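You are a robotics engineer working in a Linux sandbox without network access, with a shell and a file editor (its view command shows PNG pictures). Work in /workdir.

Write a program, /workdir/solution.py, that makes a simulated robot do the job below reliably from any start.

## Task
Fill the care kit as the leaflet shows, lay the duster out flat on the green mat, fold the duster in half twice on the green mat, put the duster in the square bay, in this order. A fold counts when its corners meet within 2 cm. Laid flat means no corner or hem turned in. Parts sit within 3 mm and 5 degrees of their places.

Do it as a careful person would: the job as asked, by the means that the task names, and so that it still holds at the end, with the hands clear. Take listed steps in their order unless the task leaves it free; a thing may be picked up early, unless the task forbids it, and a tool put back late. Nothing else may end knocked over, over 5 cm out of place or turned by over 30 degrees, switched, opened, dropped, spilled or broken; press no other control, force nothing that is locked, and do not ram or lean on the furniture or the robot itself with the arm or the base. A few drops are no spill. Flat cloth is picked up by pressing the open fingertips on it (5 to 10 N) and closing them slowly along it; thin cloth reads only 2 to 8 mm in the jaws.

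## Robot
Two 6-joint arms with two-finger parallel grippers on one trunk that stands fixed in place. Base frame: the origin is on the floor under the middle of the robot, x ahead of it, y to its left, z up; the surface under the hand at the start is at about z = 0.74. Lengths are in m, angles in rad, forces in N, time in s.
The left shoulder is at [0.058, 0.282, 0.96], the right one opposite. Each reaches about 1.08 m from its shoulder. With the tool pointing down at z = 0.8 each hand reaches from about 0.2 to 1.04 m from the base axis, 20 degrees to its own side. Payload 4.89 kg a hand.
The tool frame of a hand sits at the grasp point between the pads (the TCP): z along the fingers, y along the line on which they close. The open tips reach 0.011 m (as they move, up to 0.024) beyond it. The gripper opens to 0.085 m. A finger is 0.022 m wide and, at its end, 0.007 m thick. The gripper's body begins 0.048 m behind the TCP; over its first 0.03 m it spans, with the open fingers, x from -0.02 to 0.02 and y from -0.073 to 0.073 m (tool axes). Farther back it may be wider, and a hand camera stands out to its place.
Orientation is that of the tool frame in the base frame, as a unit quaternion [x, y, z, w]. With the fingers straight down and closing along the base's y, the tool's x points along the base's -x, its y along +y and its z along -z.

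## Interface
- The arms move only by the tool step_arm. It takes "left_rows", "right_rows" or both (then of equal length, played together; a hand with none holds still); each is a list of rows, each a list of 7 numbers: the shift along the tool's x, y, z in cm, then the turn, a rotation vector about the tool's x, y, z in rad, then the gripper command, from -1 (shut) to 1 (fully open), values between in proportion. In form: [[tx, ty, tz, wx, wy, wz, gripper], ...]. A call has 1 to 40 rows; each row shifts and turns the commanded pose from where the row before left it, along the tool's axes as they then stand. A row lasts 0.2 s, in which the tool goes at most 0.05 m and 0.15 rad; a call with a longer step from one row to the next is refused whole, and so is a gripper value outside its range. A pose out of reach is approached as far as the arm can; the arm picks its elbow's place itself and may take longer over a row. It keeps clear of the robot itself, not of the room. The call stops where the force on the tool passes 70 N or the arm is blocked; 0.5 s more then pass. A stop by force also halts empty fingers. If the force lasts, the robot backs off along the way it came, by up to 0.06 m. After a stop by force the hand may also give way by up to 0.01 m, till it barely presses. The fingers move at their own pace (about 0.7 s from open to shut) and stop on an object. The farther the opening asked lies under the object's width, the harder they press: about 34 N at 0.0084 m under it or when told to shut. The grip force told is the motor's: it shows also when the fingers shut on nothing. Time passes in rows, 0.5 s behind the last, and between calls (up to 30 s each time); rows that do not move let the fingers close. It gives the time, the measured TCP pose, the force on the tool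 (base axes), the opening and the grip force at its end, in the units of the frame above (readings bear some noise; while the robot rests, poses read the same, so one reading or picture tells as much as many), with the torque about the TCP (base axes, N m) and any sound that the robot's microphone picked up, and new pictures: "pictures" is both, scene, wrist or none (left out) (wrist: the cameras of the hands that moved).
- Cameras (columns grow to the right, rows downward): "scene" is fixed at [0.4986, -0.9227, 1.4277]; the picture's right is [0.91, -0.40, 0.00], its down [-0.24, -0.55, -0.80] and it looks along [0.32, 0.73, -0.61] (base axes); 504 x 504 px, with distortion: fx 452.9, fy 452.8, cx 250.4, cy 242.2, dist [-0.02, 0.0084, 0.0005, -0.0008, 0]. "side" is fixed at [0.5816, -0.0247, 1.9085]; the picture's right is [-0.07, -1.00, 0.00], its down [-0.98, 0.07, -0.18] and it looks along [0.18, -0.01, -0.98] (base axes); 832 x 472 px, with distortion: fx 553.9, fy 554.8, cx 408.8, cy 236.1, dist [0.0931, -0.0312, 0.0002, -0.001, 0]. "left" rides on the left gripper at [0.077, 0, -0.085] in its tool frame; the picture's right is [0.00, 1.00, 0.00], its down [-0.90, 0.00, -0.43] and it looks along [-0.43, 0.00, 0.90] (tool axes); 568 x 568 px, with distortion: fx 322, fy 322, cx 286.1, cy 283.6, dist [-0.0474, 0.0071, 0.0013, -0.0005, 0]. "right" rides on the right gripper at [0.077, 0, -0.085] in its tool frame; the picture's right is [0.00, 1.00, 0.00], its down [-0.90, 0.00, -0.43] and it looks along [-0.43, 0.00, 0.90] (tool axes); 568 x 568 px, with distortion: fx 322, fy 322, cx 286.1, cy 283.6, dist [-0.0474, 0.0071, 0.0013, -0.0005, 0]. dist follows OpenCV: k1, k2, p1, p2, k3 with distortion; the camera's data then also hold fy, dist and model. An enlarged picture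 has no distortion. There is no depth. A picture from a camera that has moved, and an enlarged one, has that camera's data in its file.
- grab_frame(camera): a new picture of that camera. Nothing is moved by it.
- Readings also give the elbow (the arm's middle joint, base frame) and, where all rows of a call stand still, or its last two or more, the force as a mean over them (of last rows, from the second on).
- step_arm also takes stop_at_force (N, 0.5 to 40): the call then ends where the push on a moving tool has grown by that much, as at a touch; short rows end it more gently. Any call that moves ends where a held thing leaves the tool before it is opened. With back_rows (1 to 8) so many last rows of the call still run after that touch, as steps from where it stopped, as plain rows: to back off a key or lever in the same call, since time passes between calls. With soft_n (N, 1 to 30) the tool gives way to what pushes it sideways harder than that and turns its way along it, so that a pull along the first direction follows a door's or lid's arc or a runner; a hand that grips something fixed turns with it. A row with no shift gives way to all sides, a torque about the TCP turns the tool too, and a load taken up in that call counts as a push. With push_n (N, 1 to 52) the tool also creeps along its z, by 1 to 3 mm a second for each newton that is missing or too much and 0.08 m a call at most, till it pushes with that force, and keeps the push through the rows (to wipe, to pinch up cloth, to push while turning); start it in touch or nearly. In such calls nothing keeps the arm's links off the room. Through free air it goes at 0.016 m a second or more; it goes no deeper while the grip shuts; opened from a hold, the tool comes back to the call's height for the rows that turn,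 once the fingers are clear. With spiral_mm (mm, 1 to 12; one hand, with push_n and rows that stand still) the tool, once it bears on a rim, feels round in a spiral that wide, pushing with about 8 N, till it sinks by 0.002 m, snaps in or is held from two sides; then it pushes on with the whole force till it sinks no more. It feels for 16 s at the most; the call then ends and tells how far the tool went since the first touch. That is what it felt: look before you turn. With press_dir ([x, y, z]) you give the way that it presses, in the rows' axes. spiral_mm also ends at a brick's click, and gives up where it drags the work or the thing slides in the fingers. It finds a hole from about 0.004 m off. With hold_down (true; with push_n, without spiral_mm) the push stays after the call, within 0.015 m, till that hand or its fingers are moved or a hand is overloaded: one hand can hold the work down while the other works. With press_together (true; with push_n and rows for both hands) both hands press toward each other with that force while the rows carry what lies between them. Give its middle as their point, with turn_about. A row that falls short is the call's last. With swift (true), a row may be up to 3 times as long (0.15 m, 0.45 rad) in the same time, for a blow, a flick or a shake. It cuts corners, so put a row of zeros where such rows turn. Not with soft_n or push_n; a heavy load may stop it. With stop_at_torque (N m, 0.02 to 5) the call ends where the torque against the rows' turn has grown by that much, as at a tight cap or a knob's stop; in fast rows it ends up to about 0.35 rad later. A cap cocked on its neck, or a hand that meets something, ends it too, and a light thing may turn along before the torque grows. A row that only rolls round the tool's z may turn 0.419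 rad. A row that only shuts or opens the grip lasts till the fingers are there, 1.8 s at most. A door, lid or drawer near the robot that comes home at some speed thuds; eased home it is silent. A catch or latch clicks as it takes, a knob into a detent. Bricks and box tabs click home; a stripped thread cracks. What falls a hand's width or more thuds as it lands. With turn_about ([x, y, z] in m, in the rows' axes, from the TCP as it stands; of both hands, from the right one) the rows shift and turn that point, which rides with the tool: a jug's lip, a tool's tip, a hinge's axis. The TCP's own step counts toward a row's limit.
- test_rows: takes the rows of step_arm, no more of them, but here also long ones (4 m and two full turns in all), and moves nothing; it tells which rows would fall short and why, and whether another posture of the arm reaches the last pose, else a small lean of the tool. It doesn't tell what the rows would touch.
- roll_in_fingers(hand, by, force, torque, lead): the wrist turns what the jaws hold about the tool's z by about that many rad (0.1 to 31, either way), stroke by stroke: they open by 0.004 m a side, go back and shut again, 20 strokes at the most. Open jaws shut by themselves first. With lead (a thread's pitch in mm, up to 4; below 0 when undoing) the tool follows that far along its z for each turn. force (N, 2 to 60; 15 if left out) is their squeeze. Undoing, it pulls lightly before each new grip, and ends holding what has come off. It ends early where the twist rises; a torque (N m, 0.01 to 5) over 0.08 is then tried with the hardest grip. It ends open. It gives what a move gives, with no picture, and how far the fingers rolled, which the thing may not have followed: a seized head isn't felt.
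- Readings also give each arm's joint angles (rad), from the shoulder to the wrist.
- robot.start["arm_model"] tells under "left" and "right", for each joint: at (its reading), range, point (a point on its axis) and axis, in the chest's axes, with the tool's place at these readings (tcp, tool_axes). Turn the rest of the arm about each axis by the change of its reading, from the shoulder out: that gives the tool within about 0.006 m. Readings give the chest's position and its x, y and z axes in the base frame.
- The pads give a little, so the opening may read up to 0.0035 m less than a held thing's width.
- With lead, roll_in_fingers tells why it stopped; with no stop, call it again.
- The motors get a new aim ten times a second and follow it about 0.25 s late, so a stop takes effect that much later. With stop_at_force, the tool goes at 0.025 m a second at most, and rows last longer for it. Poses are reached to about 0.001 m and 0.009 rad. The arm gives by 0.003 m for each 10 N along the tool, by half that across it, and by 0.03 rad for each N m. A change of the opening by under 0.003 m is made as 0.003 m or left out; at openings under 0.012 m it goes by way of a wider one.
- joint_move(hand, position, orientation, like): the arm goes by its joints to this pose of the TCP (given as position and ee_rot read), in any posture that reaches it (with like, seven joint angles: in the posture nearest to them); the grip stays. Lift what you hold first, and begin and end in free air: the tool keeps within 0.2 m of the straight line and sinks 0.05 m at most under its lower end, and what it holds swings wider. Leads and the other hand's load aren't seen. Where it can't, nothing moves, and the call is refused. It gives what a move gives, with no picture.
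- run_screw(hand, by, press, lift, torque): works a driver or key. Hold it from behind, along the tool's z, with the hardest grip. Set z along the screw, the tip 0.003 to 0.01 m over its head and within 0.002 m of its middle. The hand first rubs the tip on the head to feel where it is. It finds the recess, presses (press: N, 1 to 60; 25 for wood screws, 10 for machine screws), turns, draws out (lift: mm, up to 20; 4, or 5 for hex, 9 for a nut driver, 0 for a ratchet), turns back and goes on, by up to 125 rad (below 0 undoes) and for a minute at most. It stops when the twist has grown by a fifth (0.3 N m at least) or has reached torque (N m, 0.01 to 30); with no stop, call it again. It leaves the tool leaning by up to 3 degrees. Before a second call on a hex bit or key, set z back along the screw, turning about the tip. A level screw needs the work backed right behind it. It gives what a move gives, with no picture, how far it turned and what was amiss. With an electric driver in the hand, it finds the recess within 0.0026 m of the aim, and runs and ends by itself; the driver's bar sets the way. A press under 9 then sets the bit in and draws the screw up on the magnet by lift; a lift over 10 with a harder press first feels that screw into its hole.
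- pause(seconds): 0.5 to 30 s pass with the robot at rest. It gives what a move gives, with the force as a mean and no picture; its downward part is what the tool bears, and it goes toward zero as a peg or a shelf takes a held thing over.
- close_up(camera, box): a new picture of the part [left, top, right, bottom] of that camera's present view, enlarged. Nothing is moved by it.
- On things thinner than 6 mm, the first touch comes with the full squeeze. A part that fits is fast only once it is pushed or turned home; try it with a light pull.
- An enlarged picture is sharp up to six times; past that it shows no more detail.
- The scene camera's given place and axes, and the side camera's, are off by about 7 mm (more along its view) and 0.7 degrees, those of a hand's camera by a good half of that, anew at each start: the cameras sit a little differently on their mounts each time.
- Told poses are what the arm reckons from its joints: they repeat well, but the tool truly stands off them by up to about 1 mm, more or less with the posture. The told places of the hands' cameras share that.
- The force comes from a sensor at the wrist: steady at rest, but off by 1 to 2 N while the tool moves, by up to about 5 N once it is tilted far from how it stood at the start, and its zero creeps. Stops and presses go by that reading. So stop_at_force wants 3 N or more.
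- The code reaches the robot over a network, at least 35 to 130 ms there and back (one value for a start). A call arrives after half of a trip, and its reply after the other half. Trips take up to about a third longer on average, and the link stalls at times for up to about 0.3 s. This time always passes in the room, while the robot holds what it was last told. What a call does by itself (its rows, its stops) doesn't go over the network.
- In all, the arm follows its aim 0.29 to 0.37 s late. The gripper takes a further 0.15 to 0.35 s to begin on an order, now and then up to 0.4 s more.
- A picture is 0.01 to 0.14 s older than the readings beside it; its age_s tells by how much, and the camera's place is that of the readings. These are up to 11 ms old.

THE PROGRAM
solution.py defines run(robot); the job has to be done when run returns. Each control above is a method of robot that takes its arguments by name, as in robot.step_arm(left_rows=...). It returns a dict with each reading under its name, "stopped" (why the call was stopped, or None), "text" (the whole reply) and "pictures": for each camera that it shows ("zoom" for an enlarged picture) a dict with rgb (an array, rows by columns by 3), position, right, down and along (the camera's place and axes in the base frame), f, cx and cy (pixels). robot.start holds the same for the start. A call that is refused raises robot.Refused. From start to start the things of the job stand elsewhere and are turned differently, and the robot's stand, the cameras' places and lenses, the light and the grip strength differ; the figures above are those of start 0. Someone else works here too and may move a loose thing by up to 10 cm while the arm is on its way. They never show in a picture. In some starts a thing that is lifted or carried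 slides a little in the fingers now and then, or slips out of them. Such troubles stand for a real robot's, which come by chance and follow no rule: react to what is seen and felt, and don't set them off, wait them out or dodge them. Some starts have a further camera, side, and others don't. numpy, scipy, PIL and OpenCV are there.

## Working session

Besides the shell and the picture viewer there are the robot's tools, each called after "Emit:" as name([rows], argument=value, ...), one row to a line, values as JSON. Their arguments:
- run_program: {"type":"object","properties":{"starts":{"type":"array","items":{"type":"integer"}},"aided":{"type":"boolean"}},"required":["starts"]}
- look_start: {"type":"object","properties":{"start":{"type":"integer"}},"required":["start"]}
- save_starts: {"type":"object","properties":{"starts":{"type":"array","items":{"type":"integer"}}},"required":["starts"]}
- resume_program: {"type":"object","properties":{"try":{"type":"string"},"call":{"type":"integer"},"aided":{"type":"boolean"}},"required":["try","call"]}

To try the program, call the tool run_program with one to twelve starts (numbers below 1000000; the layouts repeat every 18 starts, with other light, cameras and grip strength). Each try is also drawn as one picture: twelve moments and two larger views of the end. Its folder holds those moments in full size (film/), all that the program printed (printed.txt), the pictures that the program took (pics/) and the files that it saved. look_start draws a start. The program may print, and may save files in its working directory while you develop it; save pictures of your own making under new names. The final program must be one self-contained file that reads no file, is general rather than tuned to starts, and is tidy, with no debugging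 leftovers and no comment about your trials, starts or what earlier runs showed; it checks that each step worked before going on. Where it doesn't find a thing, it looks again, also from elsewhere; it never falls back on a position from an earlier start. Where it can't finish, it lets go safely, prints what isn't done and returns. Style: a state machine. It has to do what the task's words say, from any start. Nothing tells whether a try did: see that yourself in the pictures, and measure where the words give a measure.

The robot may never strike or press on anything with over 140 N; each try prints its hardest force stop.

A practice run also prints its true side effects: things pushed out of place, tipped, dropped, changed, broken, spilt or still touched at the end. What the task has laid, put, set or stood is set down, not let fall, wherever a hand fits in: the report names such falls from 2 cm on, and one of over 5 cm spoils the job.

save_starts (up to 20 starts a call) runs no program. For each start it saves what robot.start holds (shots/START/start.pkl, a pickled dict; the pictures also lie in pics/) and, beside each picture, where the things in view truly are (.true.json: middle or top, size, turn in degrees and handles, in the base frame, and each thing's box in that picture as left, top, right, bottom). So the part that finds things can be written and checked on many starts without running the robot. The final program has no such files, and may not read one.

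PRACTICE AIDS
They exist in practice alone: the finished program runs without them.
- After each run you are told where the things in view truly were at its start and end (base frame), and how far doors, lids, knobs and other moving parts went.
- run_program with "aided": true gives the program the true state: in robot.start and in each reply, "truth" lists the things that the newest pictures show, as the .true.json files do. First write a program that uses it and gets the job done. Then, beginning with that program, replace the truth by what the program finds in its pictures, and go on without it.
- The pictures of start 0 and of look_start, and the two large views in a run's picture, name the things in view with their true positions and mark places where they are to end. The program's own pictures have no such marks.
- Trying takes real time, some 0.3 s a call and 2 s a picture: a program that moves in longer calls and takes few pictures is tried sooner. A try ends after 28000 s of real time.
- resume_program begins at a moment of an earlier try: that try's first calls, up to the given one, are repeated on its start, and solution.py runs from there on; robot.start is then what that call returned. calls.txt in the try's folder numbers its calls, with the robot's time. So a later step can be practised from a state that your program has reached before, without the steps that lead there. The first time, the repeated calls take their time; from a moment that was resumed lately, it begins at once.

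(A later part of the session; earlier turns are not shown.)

```bash
cd /workdir; grep -v "^SHAPE" runs/060_start96/log.txt | cut -c1-220 | sed -n 1,175p
```

```text
   #1 t=2/2 rest<make_room<look<calibrate  r[0.6197, -0.3602, 0.9794] F[0.1, 0.4, 1.1] w85.2 
   #2 t=6/5 look<calibrate<calibrate  l[0.7551, 0.0999, 1.0399] F[-0.1, 0.3, 0.1] w85.2 
   #3 pic left tin[0.645, 0.245, 0.753] brush[0.695, 0.333, 0.756] bottle[0.677, 0.44, 0.779] slicker[0.719, 0.254, 0.771] tray[0.78, -0.27, 0.751]
   #4 t=9/13 look<calibrate<calibrate  l[0.7452, 0.1406, 1.0009] F[0.0, 0.0, 0.1] w85.2 
   #5 pic left tin[0.645, 0.245, 0.753] brush[0.695, 0.333, 0.756] bottle[0.677, 0.44, 0.779] slicker[0.719, 0.254, 0.771] tray[0.78, -0.27, 0.751]
   #6 t=14/20 look<calibrate<calibrate  l[0.7052, 0.1796, 0.8887] F[0.1, -0.4, 0.3] w85.2 
   #7 pic left tin[0.645, 0.245, 0.753] brush[0.695, 0.333, 0.756] bottle[0.677, 0.44, 0.779] slicker[0.719, 0.254, 0.771] tray[0.78, -0.27, 0.751]
fit_mat((V,V,V),[0.795, 0.04, 0.0]) -> ([0.7906, 0.0381, -0.0036],[-0.0066, 0.0002, 0.0001, 0.006, 0.0001, 0.0052])
fit_bench_edge((V,V,V),[0.7906, 0.0381, -0.0036]) -> -0.213
   #8 t=17/26 rest<make_room<look<calibrate  l[0.6197, 0.4384, 0.9805] F[0.4, -0.1, -0.3] w85.2 
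   #9 t=21/30 look<calibrate<calibrate  r[0.7504, -0.0222, 1.0391] F[-0.3, -0.1, 0.5] w85.2 
   #10 pic right tin[0.645, 0.245, 0.753] brush[0.695, 0.333, 0.756] bottle[0.677, 0.44, 0.779] slicker[0.719, 0.254, 0.771] tray[0.78, -0.27, 0.751]
   #11 t=24/35 look<calibrate<calibrate  r[0.7409, -0.0607, 1.0003] F[0.9, 0.5, -0.1] w85.2 
   #12 pic right tin[0.645, 0.245, 0.753] brush[0.695, 0.333, 0.756] bottle[0.677, 0.44, 0.779] slicker[0.719, 0.254, 0.771] tray[0.78, -0.27, 0.751]
   #13 t=29/43 look<calibrate<calibrate  r[0.7002, -0.1023, 0.8905] F[0.3, 0.3, 0.4] w85.2 
   #14 pic right tin[0.645, 0.245, 0.753] brush[0.695, 0.333, 0.756] bottle[0.677, 0.44, 0.779] slicker[0.719, 0.254, 0.771] tray[0.78, -0.27, 0.751]
fit_mat((V,V,V),[0.7906, 0.0381, -0.0036]) -> ([0.7888, 0.0397, 0.0051],[0.0034, -0.0002, 0.0057, -0.0004, 0.0019, -0.0092])
fit_bench_edge((V,V,V),[0.7888, 0.0397, 0.0051]) -> -0.2105
   #15 t=32/47 look<measure_tray<find_part  r[0.7701, -0.2703, 0.9905] F[0.0, 0.0, -0.2] w85.2 
   #16 pic right tin[0.645, 0.245, 0.753] brush[0.695, 0.333, 0.756] bottle[0.677, 0.44, 0.779] slicker[0.719, 0.254, 0.771] tray[0.78, -0.27, 0.751]
fit_tray(V,[0.7815, -0.2723, -0.0299],(brush,tin,slicker,bottle)) -> [0.7796, -0.2702, 0.0054]
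   #17 t=35/52 look<search<find_part  l[0.6971, 0.3689, 1.0393] F[-0.1, 0.4, -0.2] w85.2 
   #18 pic left tin[0.645, 0.245, 0.753] brush[0.695, 0.333, 0.756] bottle[0.677, 0.44, 0.779] slicker[0.719, 0.254, 0.771] tray[0.78, -0.27, 0.751]
   #19 t=37/57 look<inspect  l[0.7249, 0.3335, 0.8751] F[-0.2, 0.3, 0.6] w85.2 
   #20 pic left tin[0.645, 0.245, 0.753] brush[0.695, 0.333, 0.756] bottle[0.677, 0.44, 0.779] slicker[0.719, 0.254, 0.771] tray[0.78, -0.27, 0.751]
inspect(brush,[0.6956, 0.3327, 1.6375],V) -> ([0.6955, 0.3325, 1.625],0,False)
find_part() -> stage_part
   #21 t=41/64 grasp<stage_part  l[0.6954, 0.3322, 0.8046] F[-0.3, 0.2, -0.2] w54.4 
   #22 pic left tin[0.645, 0.245, 0.753] brush[0.695, 0.333, 0.756] bottle[0.677, 0.44, 0.779] slicker[0.719, 0.254, 0.771] tray[0.78, -0.27, 0.751]
   #23 t=43/69 grasp<stage_part {'stop_at_force': 4} l[0.6954, 0.3324, 0.7805] F[0.4, -0.2, 0.1] w54.4 
   #24 t=45/70 grasp<stage_part  l[0.6954, 0.3324, 0.7806] F[0.2, -0.6, 0.4] w32.0 
grasp(left,[0.6955, 0.3325, 1.625],0,-1.517,0.032) -> True
   #25 t=47/73 rest<make_room<carry  r[0.6204, -0.3608, 0.9803] F[0.6, 0.1, 0.7] w85.2 
   #26 t=53/89 carry<bring_to_stage  l[0.7236, 0.0577, 0.7955] F[0.4, 0.2, 0.5] w22.4 STOP stopped in row 28 (left hand): the held thing left the tool; the commanded pose is now the
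   #27 t=56/94 let_go<lost<carry  l[0.7234, 0.0584, 0.8751] F[0.2, 0.2, -0.4] w54.4 
carry(left,0,[0.6991, -0.0027]) -> False
stage_part() -> find_part
   #28 t=59/99 rest<make_room<look<search  l[0.6209, 0.44, 0.9792] F[0.3, -0.7, -0.2] w54.4 
   #29 t=62/102 look<search<find_part  r[0.693, 0.0583, 0.9603] F[-0.4, 0.2, 0.1] w85.2 
   #30 pic right tin[0.645, 0.245, 0.753] brush[0.726, 0.077, 0.756] bottle[0.677, 0.44, 0.779] slicker[0.719, 0.254, 0.771] tray[0.78, -0.27, 0.751]
   #31 t=65/107 look<inspect  r[0.7542, 0.0759, 0.8749] F[-0.1, -0.1, 0.4] w85.2 
   #32 pic right tin[0.645, 0.245, 0.753] brush[0.726, 0.077, 0.756] bottle[0.677, 0.44, 0.779] slicker[0.719, 0.254, 0.771] tray[0.78, -0.27, 0.751]
inspect(brush,[0.7237, 0.0758, 1.6125],V) -> ([0.7246, 0.0765, 1.6],0,False)
find_part() -> insert_part
   #33 t=68/113 look<measure_tray<insert_part  r[0.8836, -0.2617, 0.8755] F[-0.1, -0.1, 0.1] w85.2 
   #34 pic right tin[0.645, 0.245, 0.753] brush[0.726, 0.077, 0.756] bottle[0.677, 0.44, 0.779] slicker[0.719, 0.254, 0.771] tray[0.78, -0.27, 0.751]
fit_tray(V,[0.7796, -0.2702, 0.0054],(brush,tin,slicker,bottle)) -> [0.7797, -0.2708, 0.0057]
   #35 t=72/120 grasp<insert_part  r[0.7236, 0.0771, 0.795] F[-0.7, -0.1, 0.8] w85.2 
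   #36 pic right tin[0.645, 0.245, 0.753] brush[0.683, 0.164, 0.756] bottle[0.677, 0.44, 0.779] slicker[0.719, 0.254, 0.771] tray[0.78, -0.27, 0.751]
grasp(right,[0.7246, 0.0765, 1.6],0,0.0292,0.076) -> False
insert_part() -> find_part
   #37 t=74/124 look<search<find_part  r[0.6947, 0.0767, 0.9599] F[0.6, -0.1, -0.3] w85.2 
   #38 pic right tin[0.645, 0.245, 0.753] brush[0.683, 0.164, 0.756] bottle[0.677, 0.44, 0.779] slicker[0.719, 0.254, 0.771] tray[0.78, -0.27, 0.751]
   #39 t=78/130 rest<make_room<look<inspect  r[0.6201, -0.36, 0.9824] F[-0.3, 0.3, 0.7] w85.2 
   #40 t=81/133 look<inspect  l[0.7115, 0.1619, 0.874] F[-0.3, 0.8, -0.5] w85.2 
   #41 pic left tin[0.645, 0.245, 0.753] brush[0.683, 0.164, 0.756] bottle[0.677, 0.44, 0.779] slicker[0.719, 0.254, 0.771] tray[0.78, -0.27, 0.751]
inspect(brush,[0.681, 0.1622, 1.6062],V) -> ([0.683, 0.1639, 1.5813],0,False)
find_part() -> stage_part
   #42 t=85/139 grasp<stage_part  l[0.6833, 0.1648, 0.8051] F[0.2, 0.3, -0.1] w54.4 
   #43 pic left tin[0.645, 0.245, 0.753] brush[0.683, 0.164, 0.756] bottle[0.677, 0.44, 0.779] slicker[0.719, 0.254, 0.771] tray[0.78, -0.27, 0.751]
   #44 t=87/143 grasp<stage_part {'stop_at_force': 4} l[0.6827, 0.1639, 0.7805] F[0.0, -0.1, -0.1] w54.4 
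   #45 t=89/144 grasp<stage_part  l[0.6827, 0.1639, 0.7806] F[0.4, 0.2, 0.5] w32.0 
grasp(left,[0.683, 0.1639, 1.5813],0,-1.56,0.032) -> True
   #46 t=92/149 carry<bring_to_stage  l[0.6984, -0.0032, 0.7947] F[0.2, 0.7, -0.9] w32.0 
carry(left,0,[0.6991, -0.0027]) -> True
   #47 t=94/153 bring_to_stage<stage_part {'stop_at_force': 3} l[0.6983, -0.0028, 0.7806] F[0.0, 0.0, 1.1] w32.0 STOP stopped in row 6 (left hand): the force on the tool changed by as much as was asked; the c
   #48 t=96/156 let_go<lost<bring_to_stage  l[0.6989, -0.0031, 0.8749] F[-0.2, -0.2, -1.0] w53.6 
stage_part() -> find_part
   #49 t=100/160 rest<make_room<look<search  l[0.6222, 0.4398, 0.9805] F[0.1, -0.5, -0.5] w53.6 
   #50 t=103/164 look<search<find_part  r[0.6681, -0.0024, 0.9601] F[0.1, -0.2, 0.3] w85.2 
   #51 pic right tin[0.645, 0.245, 0.753] brush[0.698, -0.002, 0.756] bottle[0.677, 0.44, 0.779] slicker[0.719, 0.254, 0.771] tray[0.78, -0.27, 0.751]
   #52 t=105/167 look<inspect  r[0.7267, -0.0042, 0.8752] F[0.3, 0.2, 0.2] w85.2 
   #53 pic right tin[0.645, 0.245, 0.753] brush[0.698, -0.002, 0.756] bottle[0.677, 0.44, 0.779] slicker[0.719, 0.254, 0.771] tray[0.78, -0.27, 0.751]
inspect(brush,[0.6963, -0.0036, 1.6375],V) -> ([0.6965, -0.0038, 1.6],0,False)
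find_part() -> insert_part
   #54 t=108/173 look<measure_tray<insert_part  r[0.884, -0.2606, 0.8756] F[0.2, 0.4, -0.2] w85.2 
   #55 pic right tin[0.645, 0.245, 0.753] brush[0.698, -0.002, 0.756] bottle[0.677, 0.44, 0.779] slicker[0.719, 0.254, 0.771] tray[0.78, -0.27, 0.751]
fit_tray(V,[0.7797, -0.2708, 0.0057],(brush,tin,slicker,bottle)) -> [0.7799, -0.2707, 0.0053]
   #56 t=112/177 grasp<insert_part  r[0.695, -0.0042, 0.7943] F[0.3, 0.5, 0.9] w85.2 
   #57 pic right tin[0.645, 0.245, 0.753] brush[0.698, -0.002, 0.756] bottle[0.677, 0.44, 0.779] slicker[0.719, 0.254, 0.771] tray[0.78, -0.27, 0.751]
   #58 t=114/181 grasp<insert_part {'stop_at_force': 4} r[0.6961, -0.0047, 0.771] F[-0.1, 0.5, 0.2] w85.2 
   #59 t=115/182 grasp<insert_part  r[0.6961, -0.0047, 0.7713] F[0.0, 0.3, 1.0] w76.0 
grasp(right,[0.6965, -0.0038, 1.6],0,0.0292,0.076) -> True
   #60 t=117/184 let_go<insert_part  r[0.6961, -0.0044, 0.7946] F[0.3, 0.2, -0.1] w85.2 
   #61 t=120/188 grasp<insert_part  r[0.6964, -0.0043, 0.8043] F[-0.4, 0.5, -0.3] w54.4 
   #62 t=122/191 grasp<insert_part {'stop_at_force': 4} r[0.6965, -0.0041, 0.7804] F[0.7, 0.4, 0.2] w54.4 
   #63 t=124/193 grasp<insert_part  r[0.6964, -0.0041, 0.7805] F[0.1, 0.4, 0.6] w32.0 
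grasp(right,[0.6961, -0.0044, 0.7946],0,-1.542,0.032) -> True
   #64 t=130/204 carry<insert_part  r[0.8827, -0.2621, 0.813] F[-0.4, 0.0, -0.1] w32.0 
carry(right,0,[0.8831, -0.2616],R) -> True
   #65 t=131/208 seat<insert_part {'stop_at_force': 3} r[0.8826, -0.2622, 0.8018] F[0.1, 0.6, 0.5] w32.0 
   #66 t=132/211 settle<seat  r[0.883, -0.2614, 0.8017] F[0.1, 0.3, 0.2] w32.0 
   #67 t=133/214 settle<seat  r[0.8829, -0.2612, 0.8016] F[0.0, -0.2, 0.3] w32.0 
   #68 t=134/217 settle<seat  r[0.883, -0.2613, 0.8016] F[-0.2, -0.1, 0.4] w32.0 
   #69 t=136/219 seat<insert_part {'stop_at_force': 4} r[0.8836, -0.2613, 0.7957] F[-0.9, 0.7, 0.0] w32.0 STOP stopped in row 6 (right hand): the force on the tool changed by as much as was asked; the 
   #70 t=139/223 seat<insert_part {'push_n': 8} r[0.8835, -0.2614, 0.7855] F[-1.2, 0.1, 7.8] w32.0 
seat([0.8831, -0.2616],R,0.7855) -> True
   #71 t=140/227 let_go<insert_part  r[0.8834, -0.2612, 0.8083] F[-0.1, 0.3, -0.5] w40.8 
insert_part() -> check_part
   #72 t=142/229 check_part  r[0.8834, -0.2612, 0.8084] F[0.2, 0.3, -0.4] w0.0 
   #73 t=144/231 check_part {'stop_at_force': 5} r[0.8834, -0.2614, 0.802] F[0.2, 0.0, 1.1] w0.0 STOP stopped in row 6 (right hand): the force on the tool changed by as much as was asked; the 
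   #74 t=146/233 look<view_pockets<check_part  r[0.8852, -0.2859, 0.8847] F[0.3, 0.3, -0.2] w84.8 
   #75 pic right tin[0.645, 0.245, 0.753] brush[0.884, -0.262, 0.761] bottle[0.677, 0.44, 0.779] slicker[0.719, 0.254, 0.771] tray[0.78, -0.27, 0.751]
fit_tray(V,[0.7799, -0.2707, 0.0053],(tin,slicker,bottle)) -> [0.7797, -0.2707, 0.0051]
is_seated(brush,V) -> True
check_part() -> find_part
   #76 t=148/237 look<search<find_part  l[0.697, 0.3689, 1.04] F[-0.6, 1.1, -1.0] w85.2 
   #77 pic left tin[0.645, 0.245, 0.753] brush[0.884, -0.262, 0.761] bottle[0.677, 0.44, 0.779] slicker[0.719, 0.254, 0.771] tray[0.78, -0.27, 0.751]
   #78 t=151/244 look<inspect  l[0.6739, 0.2417, 0.8755] F[0.0, 0.3, 0.1] w85.2 
   #79 pic left tin[0.645, 0.245, 0.753] brush[0.884, -0.262, 0.761] bottle[0.677, 0.44, 0.779] slicker[0.719, 0.254, 0.771] tray[0.78, -0.27, 0.751]
inspect(tin,[0.6447, 0.242, 0.0],V) -> ([0.6456, 0.2439, 0.0],0,False)
find_part() -> stage_part
   #80 t=153/248 grasp<stage_part  l[0.645, 0.2449, 0.7949] F[-0.2, 0.1, 0.3] w77.2 
   #81 pic left tin[0.645, 0.245, 0.753] brush[0.884, -0.262, 0.761] bottle[0.677, 0.44, 0.779] slicker[0.719, 0.254, 0.771] tray[0.78, -0.27, 0.751]
   #82 t=155/251 grasp<stage_part {'stop_at_force': 4} l[0.6459, 0.2434, 0.7752] F[-0.1, -0.2, -0.2] w77.2 
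   #83 t=157/255 grasp<stage_part  l[0.6459, 0.2434, 0.7753] F[-0.1, 0.4, 0.1] w53.6 
grasp(left,[0.6456, 0.2439, 0.0],0,0,0.055) -> True
   #84 t=160/261 rest<make_room<carry  r[0.6182, -0.3604, 0.9788] F[0.1, 0.4, 0.1] w84.8 
   #85 t=163/268 carry<bring_to_stage  l[0.7, -0.0033, 0.7889] F[0.1, 0.7, -1.1] w53.6 
carry(left,0,[0.6991, -0.0027]) -> True
   #86 t=165/272 bring_to_stage<stage_part {'stop_at_force': 3} l[0.7002, -0.0031, 0.775] F[0.2, 0.2, 0.5] w53.6 STOP stopped in row 6 (left hand): the force on the tool changed by as much as was asked; the c
   #87 t=168/276 let_go<lost<bring_to_stage  l[0.6999, -0.0031, 0.8748] F[0.2, 0.0, -0.7] w75.7 
stage_part() -> find_part
   #88 t=171/280 rest<make_room<look<search  l[0.62, 0.4393, 0.9821] F[0.6, 0.1, -0.3] w75.7 
   #89 t=175/284 look<search<find_part  r[0.6703, -0.0029, 0.9597] F[0.3, -0.4, 0.0] w84.8 
   #90 pic right tin[0.7, -0.002, 0.753] brush[0.884, -0.262, 0.761] bottle[0.677, 0.44, 0.779] slicker[0.719, 0.254, 0.771] tray[0.78, -0.27, 0.751]
   #91 t=177/289 look<inspect  r[0.73, -0.0037, 0.8749] F[-0.6, 0.0, 0.5] w84.8 
   #92 pic right tin[0.7, -0.002, 0.753] brush[0.884, -0.262, 0.761] bottle[0.677, 0.44, 0.779] slicker[0.719, 0.254, 0.771] tray[0.78, -0.27, 0.751]
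inspect(tin,[0.6998, -0.0031, 0.0],V) -> ([0.6995, -0.0033, 0.0],0,False)
find_part() -> insert_part
   #93 t=180/294 look<measure_tray<insert_part  r[0.8818, -0.2056, 0.8757] F[-0.3, 0.3, 0.5] w84.8 
   #94 pic right tin[0.7, -0.002, 0.753] brush[0.884, -0.262, 0.761] bottle[0.677, 0.44, 0.779] slicker[0.719, 0.254, 0.771] tray[0.78, -0.27, 0.751]
fit_tray(V,[0.7797, -0.2707, 0.0051],(tin,slicker,bottle)) -> [0.7803, -0.2707, 0.0046]
   #95 t=183/300 grasp<insert_part  r[0.6996, -0.0031, 0.7946] F[0.3, 0.3, 0.6] w76.8 
   #96 pic right tin[0.7, -0.002, 0.753] brush[0.884, -0.262, 0.761] bottle[0.677, 0.44, 0.779] slicker[0.719, 0.254, 0.771] tray[0.78, -0.27, 0.751]
   #97 t=185/304 grasp<insert_part {'stop_at_force': 4} r[0.6998, -0.0032, 0.7751] F[0.1, -0.2, 0.8] w76.8 
   #98 t=187/309 grasp<insert_part  r[0.6999, -0.0032, 0.7754] F[0.2, 0.1, 1.1] w53.6 
grasp(right,[0.6995, -0.0033, 0.0],0,0.004647,0.055) -> True
   #99 t=189/313 let_go<insert_part  r[0.6997, -0.0032, 0.7943] F[0.0, 0.5, -0.4] w77.5 
   #100 t=192/317 grasp<insert_part  r[0.6998, -0.0032, 0.7944] F[-0.4, -0.4, 0.0] w77.5 
   #101 t=194/320 grasp<insert_part {'stop_at_force': 4} r[0.6994, -0.003, 0.7756] F[0.0, -0.3, 0.6] w77.5 
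   #102 t=196/325 grasp<insert_part  r[0.6995, -0.0029, 0.7759] F[-0.3, -0.2, 0.3] w53.6 
grasp(right,[0.6997, -0.0032, 0.7943],0,1.575,0.055) -> True
   #103 t=201/337 carry<insert_part  r[0.8829, -0.2036, 0.8144] F[-0.1, 0.3, -0.4] w53.6 
carry(right,0,[0.8832, -0.2045],R) -> True
   #104 t=202/340 seat<insert_part {'stop_at_force': 3} r[0.8834, -0.2042, 0.7968] F[0.5, 0.0, -0.5] w53.6 
   #105 t=204/343 settle<seat  r[0.8835, -0.2041, 0.7966] F[0.6, -0.2, 0.2] w53.6 
   #106 t=205/345 settle<seat  r[0.8829, -0.2051, 0.7976] F[-0.4, 0.8, -1.2] w53.6 
   #107 t=206/346 settle<seat  r[0.8835, -0.204, 0.7961] F[0.3, 0.1, -0.2] w53.6 
   #108 t=207/348 settle<seat  r[0.8833, -0.2049, 0.7966] F[-0.4, 0.2, -0.4] w53.6 
   #109 t=208/352 settle<seat  r[0.883, -0.2048, 0.7974] F[-0.5, 0.1, -0.8] w53.6 
   #110 t=211/359 seat<insert_part {'stop_at_force': 4} r[0.8831, -0.2047, 0.7811] F[0.1, -0.6, 1.7] w53.6 STOP stopped in row 11 (right hand): the force on the tool changed by as much as was asked; the
seat([0.8832, -0.2045],R,0.7809) -> True
   #111 t=213/361 let_go<insert_part  r[0.8833, -0.2046, 0.8044] F[0.6, -0.4, 0.1] w63.6 
insert_part() -> check_part
   #112 t=214/362 check_part  r[0.8834, -0.2045, 0.8044] F[0.5, -0.6, 0.0] w0.0 
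   #113 t=216/364 check_part {'stop_at_force': 5} r[0.8829, -0.2043, 0.796] F[-0.6, -0.1, 1.7] w0.0 STOP stopped in row 7 (right hand): the force on the tool changed by as much as was asked; the 
   #114 t=220/368 look<view_pockets<check_part  r[0.8861, -0.2857, 0.8851] F[0.5, 0.6, 0.4] w85.2 
   #115 pic right tin[0.883, -0.205, 0.758] brush[0.884, -0.262, 0.761] bottle[0.677, 0.44, 0.779] slicker[0.719, 0.254, 0.771] tray[0.78, -0.27, 0.751]
fit_tray(V,[0.7803, -0.2707, 0.0046],(slicker,bottle)) -> [0.7799, -0.2706, 0.0052]
is_seated(tin,V) -> True
check_part() -> find_part
   #116 t=223/372 look<search<find_part  l[0.697, 0.3689, 1.0401] F[-0.1, 0.9, -0.5] w85.2 
   #117 pic left tin[0.883, -0.205, 0.758] brush[0.884, -0.262, 0.761] bottle[0.677, 0.44, 0.779] slicker[0.719, 0.254, 0.771] tray[0.78, -0.27, 0.751]
   #118 t=225/375 look<inspect  l[0.7508, 0.2518, 0.8757] F[0.1, 0.4, -0.5] w85.2 
   #119 pic left tin[0.883, -0.205, 0.758] brush[0.884, -0.262, 0.761] bottle[0.677, 0.44, 0.779] slicker[0.719, 0.254, 0.771] tray[0.78, -0.27, 0.751]
inspect(slicker,[0.7196, 0.252, 0.0],V) -> ([0.7196, 0.2538, 0.0],0,False)
find_part() -> stage_part
   #120 t=227/378 grasp<stage_part  l[0.7191, 0.2536, 0.8343] F[-0.5, 0.5, -0.1] w46.4 
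   #121 pic left tin[0.883, -0.205, 0.758] brush[0.884, -0.262, 0.761] bottle[0.677, 0.44, 0.779] slicker[0.719, 0.254, 0.771] tray[0.78, -0.27, 0.751]
   #122 t=231/385 grasp<stage_part {'stop_at_force': 4} l[0.7202, 0.2532, 0.7836] F[-0.1, 0.1, 0.0] w46.4 
   #123 t=232/387 grasp<stage_part  l[0.7202, 0.2532, 0.7835] F[0.0, 0.0, 0.2] w24.0 
grasp(left,[0.7196, 0.2538, 0.0],0,0,0.024) -> True
   #124 t=235/394 rest<make_room<carry  r[0.6193, -0.3589, 0.9798] F[0.8, 0.8, 0.1] w85.2 
   #125 t=239/401 carry<bring_to_stage  l[0.6989, -0.0035, 0.7981] F[0.2, 0.6, -1.0] w24.0 
```

View /workdir/runs/060_start96/film.png

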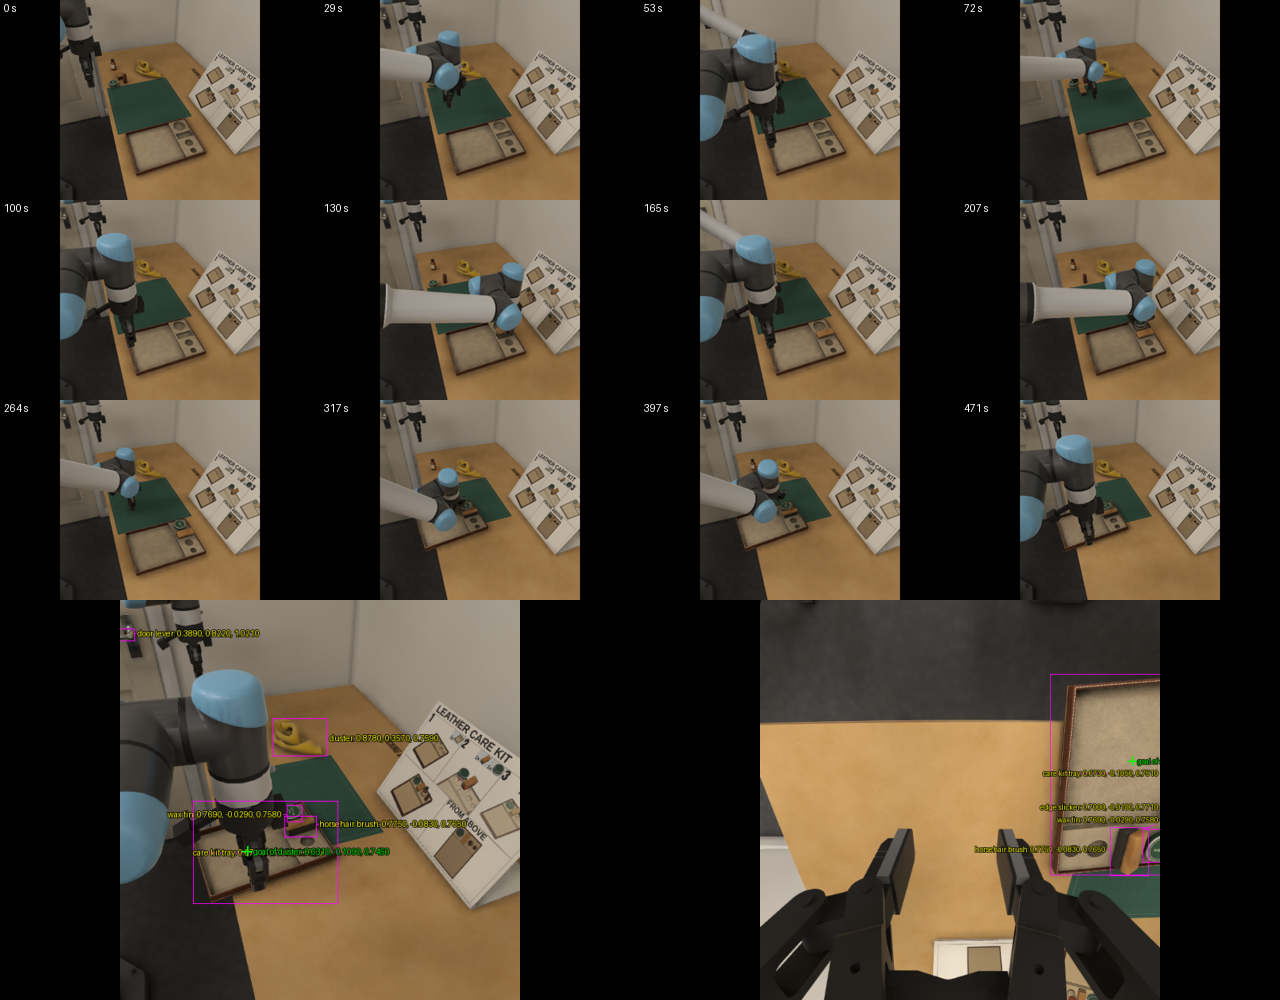

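```bash
cd /workdir; grep -v "^SHAPE" runs/060_start96/log.txt | cut -c1-200 | sed -n 176,250p
```

```text
carry(left,0,[0.6991, -0.0027]) -> True
   #126 t=241/405 bring_to_stage<stage_part {'stop_at_force': 3} l[0.6993, -0.0034, 0.7837] F[0.1, -0.2, 0.8] w24.0 STOP stopped in row 7 (left hand): the force on the tool changed by as much as was a
   #127 t=244/409 let_go<lost<bring_to_stage  l[0.6993, -0.0035, 0.8749] F[0.7, -0.2, -0.9] w46.4 
stage_part() -> find_part
   #128 t=247/412 rest<make_room<look<search  l[0.6184, 0.4389, 0.9803] F[0.1, -0.3, -1.1] w46.4 
   #129 t=251/416 look<search<find_part  r[0.6697, -0.0035, 0.9598] F[0.1, -0.5, 0.3] w85.2 
   #130 pic right tin[0.883, -0.205, 0.758] brush[0.884, -0.262, 0.761] bottle[0.677, 0.44, 0.779] slicker[0.698, -0.003, 0.771] tray[0.78, -0.27, 0.751]
   #131 t=253/420 look<inspect  r[0.7278, -0.0036, 0.875] F[-0.3, 0.4, 0.2] w85.2 
   #132 pic right tin[0.883, -0.205, 0.758] brush[0.884, -0.262, 0.761] bottle[0.677, 0.44, 0.779] slicker[0.698, -0.003, 0.771] tray[0.78, -0.27, 0.751]
inspect(slicker,[0.6981, -0.0035, 0.0],V) -> ([0.6978, -0.004, 0.0],0,False)
find_part() -> insert_part
   #133 t=257/424 look<measure_tray<insert_part  r[0.8845, -0.3489, 0.8751] F[0.1, 0.5, 0.1] w85.2 
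   #134 pic right tin[0.883, -0.205, 0.758] brush[0.884, -0.262, 0.761] bottle[0.677, 0.44, 0.779] slicker[0.698, -0.003, 0.771] tray[0.78, -0.27, 0.751]
fit_tray(V,[0.7799, -0.2706, 0.0052],(slicker,bottle)) -> [0.7795, -0.2706, 0.0049]
   #135 t=260/429 grasp<insert_part  r[0.6983, -0.0041, 0.8349] F[0.6, 0.2, 0.3] w46.4 
   #136 pic right tin[0.883, -0.205, 0.758] brush[0.884, -0.262, 0.761] bottle[0.677, 0.44, 0.779] slicker[0.698, -0.003, 0.771] tray[0.78, -0.27, 0.751]
   #137 t=264/436 grasp<insert_part {'stop_at_force': 4} r[0.698, -0.0039, 0.7826] F[0.7, -0.8, 1.1] w46.4 
   #138 t=265/439 grasp<insert_part  r[0.6981, -0.0039, 0.7826] F[0.7, -0.2, 1.0] w24.0 
grasp(right,[0.6978, -0.004, 0.0],0,0.004894,0.024) -> True
   #139 t=267/442 let_go<insert_part  r[0.6975, -0.004, 0.834] F[-0.1, -0.2, -0.4] w46.4 
   #140 t=270/445 grasp<insert_part  r[0.6977, -0.004, 0.8336] F[-0.4, 0.4, 0.1] w46.4 
   #141 t=274/448 grasp<insert_part {'stop_at_force': 4} r[0.6977, -0.004, 0.7832] F[0.8, 0.1, 0.1] w46.4 
   #142 t=275/450 grasp<insert_part  r[0.6976, -0.0041, 0.7832] F[0.7, 0.0, 0.3] w24.0 
grasp(right,[0.6975, -0.004, 0.834],0,1.576,0.024) -> True
   #143 t=281/460 carry<insert_part  r[0.8841, -0.3493, 0.8148] F[-1.4, 0.1, 0.6] w23.6 
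carry(right,0,[0.8831, -0.3495],R) -> True
   #144 t=282/462 seat<insert_part {'stop_at_force': 3} r[0.8838, -0.3495, 0.8145] F[-1.0, -0.3, 0.1] w23.6 STOP stopped in row 3 (right hand): the force on the tool changed by as much as was asked; t
   #145 t=283/464 settle<seat  r[0.8839, -0.3493, 0.8146] F[0.1, 0.1, 0.2] w23.6 
   #146 t=284/466 settle<seat  r[0.8835, -0.3501, 0.8148] F[-0.1, 0.0, 0.1] w23.6 
   #147 t=286/469 settle<seat  r[0.883, -0.3493, 0.815] F[1.6, -1.7, 0.7] w23.6 
   #148 t=287/471 seat<insert_part {'stop_at_force': 4} r[0.8832, -0.3494, 0.8145] F[1.1, -1.1, 0.6] w23.6 STOP stopped in row 4 (right hand): the force on the tool changed by as much as was asked; th
   #149 t=289/475 seat<insert_part {'push_n': 8} r[0.8829, -0.3496, 0.8142] F[1.1, -1.9, 7.3] w23.6 
   #150 t=293/482 seat<insert_part {'push_n': 8, 'spiral_mm': 4} r[0.8832, -0.3509, 0.8074] F[0.2, -0.5, 1.3] w23.6 STOP stopped in row 3 (right hand): it sank and bears again, or is held from two sid
seat([0.8831, -0.3495],R,0.7882) -> False
   #151 t=299/498 carry<bring_to_stage  r[0.6992, -0.0028, 0.8008] F[0.1, -3.2, 5.0] w23.6 
carry(right,0.0242,[0.6991, -0.0027]) -> True
   #152 t=300/501 bring_to_stage<insert_part {'stop_at_force': 3} r[0.6989, -0.0023, 0.8009] F[0.3, -0.1, 1.4] w23.6 STOP stopped in row 3 (right hand): the force on the tool changed by as much as was
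   #153 t=303/505 let_go<lost<bring_to_stage  r[0.6988, -0.0021, 0.8746] F[0.2, 0.2, -0.4] w46.4 
insert_part() -> find_part
   #154 t=307/510 look<search<find_part  r[0.6689, -0.0024, 0.9603] F[0.4, 0.2, -0.5] w85.2 
   #155 pic right tin[0.769, -0.029, 0.758] brush[0.775, -0.083, 0.765] TILT28 bottle[0.677, 0.44, 0.779] slicker[0.7, -0.009, 0.771] TILT57 tray[0.673, -0.105, 0.751]
   #156 t=309/515 look<inspect  r[0.7374, -0.01, 0.8746] F[0.1, 0.3, 0.6] w85.2 
   #157 pic right tin[0.769, -0.029, 0.758] brush[0.775, -0.083, 0.765] TILT28 bottle[0.677, 0.44, 0.779] slicker[0.7, -0.009, 0.771] TILT57 tray[0.673, -0.105, 0.751]
inspect(slicker,[0.7072, -0.0097, 1.2688],V) -> ([0.7042, -0.0101, 4.5125],0,True)
find_part() -> stand_part_up
   #158 t=311/518 rest<stand_part_up  l[0.6204, 0.4397, 0.9801] F[0.2, -0.2, -0.7] w46.4 
   #159 t=314/521 stand_part_up  r[0.702, -0.0192, 0.8188] F[0.9, 2.4, 0.0] w46.4 
   #160 t=318/524 stand_part_up {'stop_at_force': 4} r[0.7021, -0.0202, 0.7821] F[0.9, 2.3, 0.3] w46.4 STOP stopped in row 12 (right hand): the force on the tool changed by as much as was asked; the
   #161 t=320/528 let_go<lost<stand_part_up  r[0.7015, -0.0213, 0.8753] F[0.8, 1.9, -0.4] w46.4 
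stand_part_up() -> find_part
   #162 t=323/531 look<search<find_part  r[0.6728, -0.02, 0.9604] F[-0.1, 0.3, -0.5] w85.2 
   #163 pic right tin[0.769, -0.029, 0.758] brush[0.775, -0.083, 0.765] TILT28 bottle[0.677, 0.44, 0.779] slicker[0.7, -0.009, 0.771] TILT58 tray[0.673, -0.105, 0.751]
   #164 t=326/534 look<inspect  r[0.7363, -0.0097, 0.8746] F[0.1, 0.2, 0.4] w85.2 
   #165 pic right tin[0.769, -0.029, 0.758] brush[0.775, -0.083, 0.765] TILT28 bottle[0.677, 0.44, 0.779] slicker[0.7, -0.009, 0.771] TILT58 tray[0.673, -0.105, 0.751]
inspect(slicker,[0.7066, -0.009, 1.2875],V) -> ([0.7042, -0.0101, 4.5125],0,True)
find_part() -> stand_part_up
   #166 t=327/537 rest<stand_part_up  l[0.6204, 0.4398, 0.9801] F[0.3, 0.2, -0.8] w46.4 
   #167 t=331/541 stand_part_up  r[0.7027, -0.0192, 0.8183] F[-0.3, 1.3, 0.2] w46.4 
   #168 t=334/545 stand_part_up {'stop_at_force': 4} r[0.7024, -0.0201, 0.7821] F[-0.2, 1.3, 1.6] w46.1 STOP stopped in row 12 (right hand): the force on the tool changed by as much as was asked; the
   #169 t=336/547 let_go<lost<stand_part_up  r[0.7018, -0.0198, 0.8746] F[0.3, 2.2, -0.4] w46.4 
stand_part_up() -> find_part
   #170 t=340/551 look<search<find_part  r[0.6731, -0.0198, 0.9606] F[-0.2, -0.1, -0.1] w85.2 
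   #171 pic right tin[0.769, -0.029, 0.758] brush[0.775, -0.083, 0.765] TILT28 bottle[0.677, 0.44, 0.779] slicker[0.7, -0.009, 0.771] TILT58 tray[0.673, -0.105, 0.751]
   #172 t=342/555 look<inspect  r[0.7369, -0.0093, 0.8742] F[-0.1, 0.1, 0.5] w85.2 
   #173 pic right tin[0.769, -0.029, 0.758] brush[0.775, -0.083, 0.765] TILT28 bottle[0.677, 0.44, 0.779] slicker[0.7, -0.009, 0.771] TILT58 tray[0.673, -0.105, 0.751]
inspect(slicker,[0.7066, -0.009, 1.2938],V) -> ([0.7043, -0.0095, 4.5188],0,True)
find_part() -> stand_part_up
   #174 t=344/558 rest<stand_part_up  l[0.6204, 0.4398, 0.9801] F[0.2, 0.1, -0.8] w46.4 
   #175 t=347/562 stand_part_up  r[0.7028, -0.0191, 0.8192] F[0.1, 1.4, 0.0] w46.4 
   #176 t=350/565 stand_part_up {'stop_at_force': 4} r[0.7032, -0.0185, 0.7823] F[0.6, 1.5, 1.1] w46.4 STOP stopped in row 12 (right hand): the force on the tool changed by as much as was asked; the
   #177 t=353/570 let_go<lost<stand_part_up  r[0.702, -0.0185, 0.8747] F[0.5, 2.0, -0.4] w46.4 
stand_part_up() -> find_part
   #178 t=356/574 look<search<find_part  r[0.6727, -0.0191, 0.9599] F[0.2, 0.1, -0.8] w85.2 
   #179 pic right tin[0.769, -0.029, 0.758] brush[0.775, -0.083, 0.765] TILT28 bottle[0.677, 0.44, 0.779] slicker[0.7, -0.009, 0.771] TILT58 tray[0.673, -0.105, 0.751]
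   #180 t=359/578 look<inspect  r[0.7364, -0.0085, 0.8754] F[0.1, 0.6, 0.0] w85.2 
```

```bash
cd /workdir; grep -v "^SHAPE" runs/060_start98/log.txt | cut -c1-190 | awk '/insert_part|seat|is_seated|STOP|inspect\(|check_part\(|stand|carry\(|fit_tray/' | tail -90
```

```text
   #168 t=339/517 grasp<insert_part  r[0.7022, -0.1084, 0.8493] F[-0.7, 0.0, 0.4] w56.6 
   #170 t=343/524 grasp<insert_part {'stop_at_force': 4} r[0.7005, -0.1084, 0.7831] F[-0.4, 0.2, 0.2] w56.6 
   #171 t=345/526 grasp<insert_part  r[0.7004, -0.1084, 0.7831] F[-0.3, -0.1, 0.0] w33.1 
   #172 t=347/528 let_go<insert_part  r[0.7009, -0.1092, 0.85] F[-0.4, -0.3, -0.8] w56.6 
   #173 t=350/532 grasp<insert_part  r[0.7007, -0.1089, 0.8499] F[-0.5, -0.4, -0.2] w56.6 
   #174 t=354/536 grasp<insert_part {'stop_at_force': 4} r[0.7006, -0.1088, 0.7838] F[-0.2, -0.3, -0.1] w56.6 
   #175 t=356/538 grasp<insert_part  r[0.7006, -0.1087, 0.7839] F[0.3, -0.2, 0.2] w33.1 
   #176 t=363/549 carry<insert_part  r[0.885, -0.4559, 0.8157] F[-0.8, 0.0, -0.3] w23.0 STOP stopped in row 33 (right hand): the held thing left the tool; the commanded pose is now th
carry(right,0,[0.884, -0.4563],R) -> False
insert_part() -> find_part
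inspect(bottle,[0.8081, -0.4457, 5.3937],V) -> ([0.8016, -0.4465, 5.4937],0.026,True)
find_part() -> stand_part_up
   #182 t=374/564 rest<stand_part_up  l[0.6198, 0.2889, 0.9803] F[-0.2, -0.4, 0.1] w55.8 
   #183 t=379/568 stand_part_up  r[0.8029, -0.4479, 0.8446] F[0.0, -0.7, -0.6] w56.2 
   #184 t=382/571 stand_part_up {'stop_at_force': 4} r[0.8024, -0.4472, 0.8006] F[0.0, -1.2, -0.3] w56.2 
   #185 t=383/573 stand_part_up  r[0.8029, -0.4476, 0.8007] F[0.3, -1.2, -0.8] w24.2 
   #186 t=386/576 let_go<lost<stand_part_up  r[0.8028, -0.4477, 0.8748] F[-0.2, -1.0, -0.8] w56.2 
stand_part_up() -> find_part
inspect(bottle,[0.7915, -0.4696, -0.0062],V) -> ([0.7842, -0.4713, 0.0812],0.026,True)
find_part() -> stand_part_up
   #191 t=395/590 rest<stand_part_up  l[0.6199, 0.289, 0.9795] F[0.0, -0.1, 0.5] w55.8 
   #192 t=401/597 stand_part_up  r[0.7864, -0.4707, 0.8442] F[0.2, -1.1, 0.1] w56.2 
   #193 t=404/600 stand_part_up {'stop_at_force': 4} r[0.7865, -0.4706, 0.8014] F[0.4, -0.9, -0.1] w56.2 
   #194 t=405/601 stand_part_up  r[0.7864, -0.4705, 0.8014] F[0.5, -0.7, -0.1] w24.2 
   #195 t=408/604 let_go<lost<stand_part_up  r[0.7864, -0.4704, 0.8754] F[0.1, -1.3, -0.6] w56.2 
stand_part_up() -> find_part
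inspect(bottle,[0.7911, -0.473, 0.1812],V) -> ([0.7831, -0.4725, 0.075],0.026,True)
find_part() -> stand_part_up
   #200 t=419/616 rest<stand_part_up  l[0.6194, 0.2893, 0.9797] F[-0.6, 0.4, 0.5] w55.8 
   #201 t=424/621 stand_part_up  r[0.7851, -0.4728, 0.8447] F[0.5, -1.1, -0.3] w56.2 
   #202 t=427/624 stand_part_up {'stop_at_force': 4} r[0.785, -0.4728, 0.8007] F[-0.1, -0.6, 0.2] w56.2 
   #203 t=428/626 stand_part_up  r[0.785, -0.4728, 0.8007] F[0.2, -0.7, 0.0] w24.2 
   #204 t=432/630 let_go<lost<stand_part_up  r[0.7851, -0.4728, 0.8751] F[0.1, -1.0, -0.3] w56.2 
stand_part_up() -> find_part
inspect(bottle,[0.7915, -0.4736, 0.225],V) -> ([0.7836, -0.4734, 0.1125],0.026,True)
find_part() -> stand_part_up
   #209 t=442/649 rest<stand_part_up  l[0.6198, 0.2893, 0.9799] F[-0.4, 0.2, 0.2] w55.8 
   #210 t=448/657 stand_part_up  r[0.7861, -0.4732, 0.8441] F[0.1, -1.2, -0.1] w56.2 
   #211 t=451/660 stand_part_up {'stop_at_force': 4} r[0.7853, -0.4733, 0.8019] F[0.1, -0.8, 0.1] w56.2 
   #212 t=452/661 stand_part_up  r[0.7851, -0.4733, 0.8017] F[-0.2, -1.2, 0.2] w24.2 
   #213 t=455/665 let_go<lost<stand_part_up  r[0.785, -0.4737, 0.8751] F[0.3, -1.5, -0.5] w56.2 
stand_part_up() -> find_part
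inspect(bottle,[0.7907, -0.4714, 0.1313],V) -> ([0.7827, -0.4714, 0.025],0.026,True)
find_part() -> stand_part_up
   #218 t=466/679 rest<stand_part_up  l[0.6202, 0.2891, 0.9798] F[-0.7, 0.5, 0.2] w55.8 
   #219 t=471/685 stand_part_up  r[0.7841, -0.4714, 0.8444] F[0.0, -1.1, -0.4] w56.2 
   #220 t=474/689 stand_part_up {'stop_at_force': 4} r[0.7847, -0.4715, 0.8007] F[0.4, -1.3, 0.3] w56.2 
   #221 t=476/690 stand_part_up  r[0.7847, -0.4715, 0.8007] F[0.6, -1.3, 0.2] w24.2 
   #222 t=478/693 let_go<lost<stand_part_up  r[0.785, -0.4715, 0.8754] F[-0.1, -1.6, -0.6] w56.2 
stand_part_up() -> find_part
inspect(bottle,[0.7921, -0.4747, 0.2812],V) -> ([0.7841, -0.4747, 0.2],0.026,True)
find_part() -> stand_part_up
   #227 t=489/707 rest<stand_part_up  l[0.6202, 0.2891, 0.9798] F[-0.6, 0.1, 0.3] w55.8 
   #228 t=495/714 stand_part_up  r[0.7863, -0.4743, 0.8442] F[0.2, -1.1, -0.5] w56.2 
   #229 t=498/717 stand_part_up {'stop_at_force': 4} r[0.7864, -0.4744, 0.8012] F[0.1, -1.1, 0.1] w56.2 
   #230 t=499/719 stand_part_up  r[0.7864, -0.4744, 0.8011] F[0.2, -1.1, 0.3] w24.2 
   #231 t=502/722 let_go<lost<stand_part_up  r[0.7869, -0.474, 0.8753] F[0.1, -1.4, -0.5] w56.2 
stand_part_up() -> find_part
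inspect(bottle,[0.791, -0.4706, 0.125],V) -> ([0.7827, -0.4697, 0.0625],0.026,True)
find_part() -> stand_part_up
   #236 t=512/736 rest<stand_part_up  l[0.6201, 0.2892, 0.9809] F[0.4, 0.4, 0.8] w55.8 
   #237 t=518/742 stand_part_up  r[0.7853, -0.4702, 0.8444] F[0.6, -1.2, -0.2] w56.2 
   #238 t=521/745 stand_part_up {'stop_at_force': 4} r[0.7839, -0.4696, 0.8005] F[0.1, -1.3, -0.4] w56.2 
   #239 t=522/747 stand_part_up  r[0.7839, -0.4696, 0.8004] F[0.2, -1.2, -0.4] w24.2 
   #240 t=525/749 let_go<lost<stand_part_up  r[0.7839, -0.469, 0.8758] F[0.5, -1.0, -0.5] w56.2 
stand_part_up() -> find_part
inspect(bottle,[0.7922, -0.4736, 0.2438],V) -> ([0.7831, -0.4725, 0.05],0.026,True)
find_part() -> stand_part_up
   #245 t=536/763 rest<stand_part_up  l[0.62, 0.2891, 0.9799] F[-0.5, 0.5, 0.6] w55.8 
   #246 t=541/768 stand_part_up  r[0.7841, -0.4728, 0.8448] F[0.2, -1.6, -0.1] w56.2 
   #247 t=544/771 stand_part_up {'stop_at_force': 4} r[0.7855, -0.473, 0.8009] F[0.3, -1.3, -0.3] w56.2 
   #248 t=546/773 stand_part_up  r[0.7855, -0.473, 0.8009] F[0.1, -1.6, -0.5] w24.2 
   #249 t=549/776 let_go<lost<stand_part_up  r[0.7857, -0.4728, 0.8749] F[0.1, -1.2, -0.3] w56.2 
stand_part_up() -> find_part
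inspect(bottle,[0.7917, -0.4732, 0.2],V) -> ([0.7836, -0.4725, 0.0875],0.026,True)
find_part() -> stand_part_up
   #254 t=559/791 rest<stand_part_up  l[0.6197, 0.2887, 0.9796] F[-0.3, 0.7, 0.3] w55.8 
   #255 t=565/797 stand_part_up  r[0.7853, -0.4727, 0.8442] F[0.2, -1.1, 0.0] w56.2 
   #256 t=568/800 stand_part_up {'stop_at_force': 4} r[0.7856, -0.4723, 0.8014] F[0.1, -1.3, 0.1] w56.2 
   #257 t=570/802 stand_part_up  r[0.7856, -0.4723, 0.8014] F[0.1, -1.4, 0.0] w24.2 
   #258 t=572/804 let_go<lost<stand_part_up  r[0.7854, -0.472, 0.8751] F[0.0, -1.4, -0.4] w56.2 
stand_part_up() -> find_part
inspect(bottle,[0.7915, -0.4727, 0.1875],V) -> ([0.7831, -0.4725, 0.0875],0.026,True)
find_part() -> stand_part_up
   #263 t=583/821 rest<stand_part_up  l[0.6199, 0.2897, 0.9803] F[-0.4, -0.2, 0.3] w55.8 
   #264 t=588/826 stand_part_up  r[0.7854, -0.4731, 0.8445] F[0.4, -1.3, 0.0] w56.2 
   #265 t=591/830 stand_part_up {'stop_at_force': 4} r[0.7848, -0.4717, 0.8008] F[0.3, -1.9, 0.2] w56.2 
   #266 t=593/832 stand_part_up  r[0.785, -0.4717, 0.8008] F[0.2, -1.4, 0.2] w24.2 
   #267 t=596/834 let_go<lost<stand_part_up  r[0.7849, -0.4715, 0.8746] F[0.2, -1.5, -0.8] w56.2 
stand_part_up() -> find_part
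```

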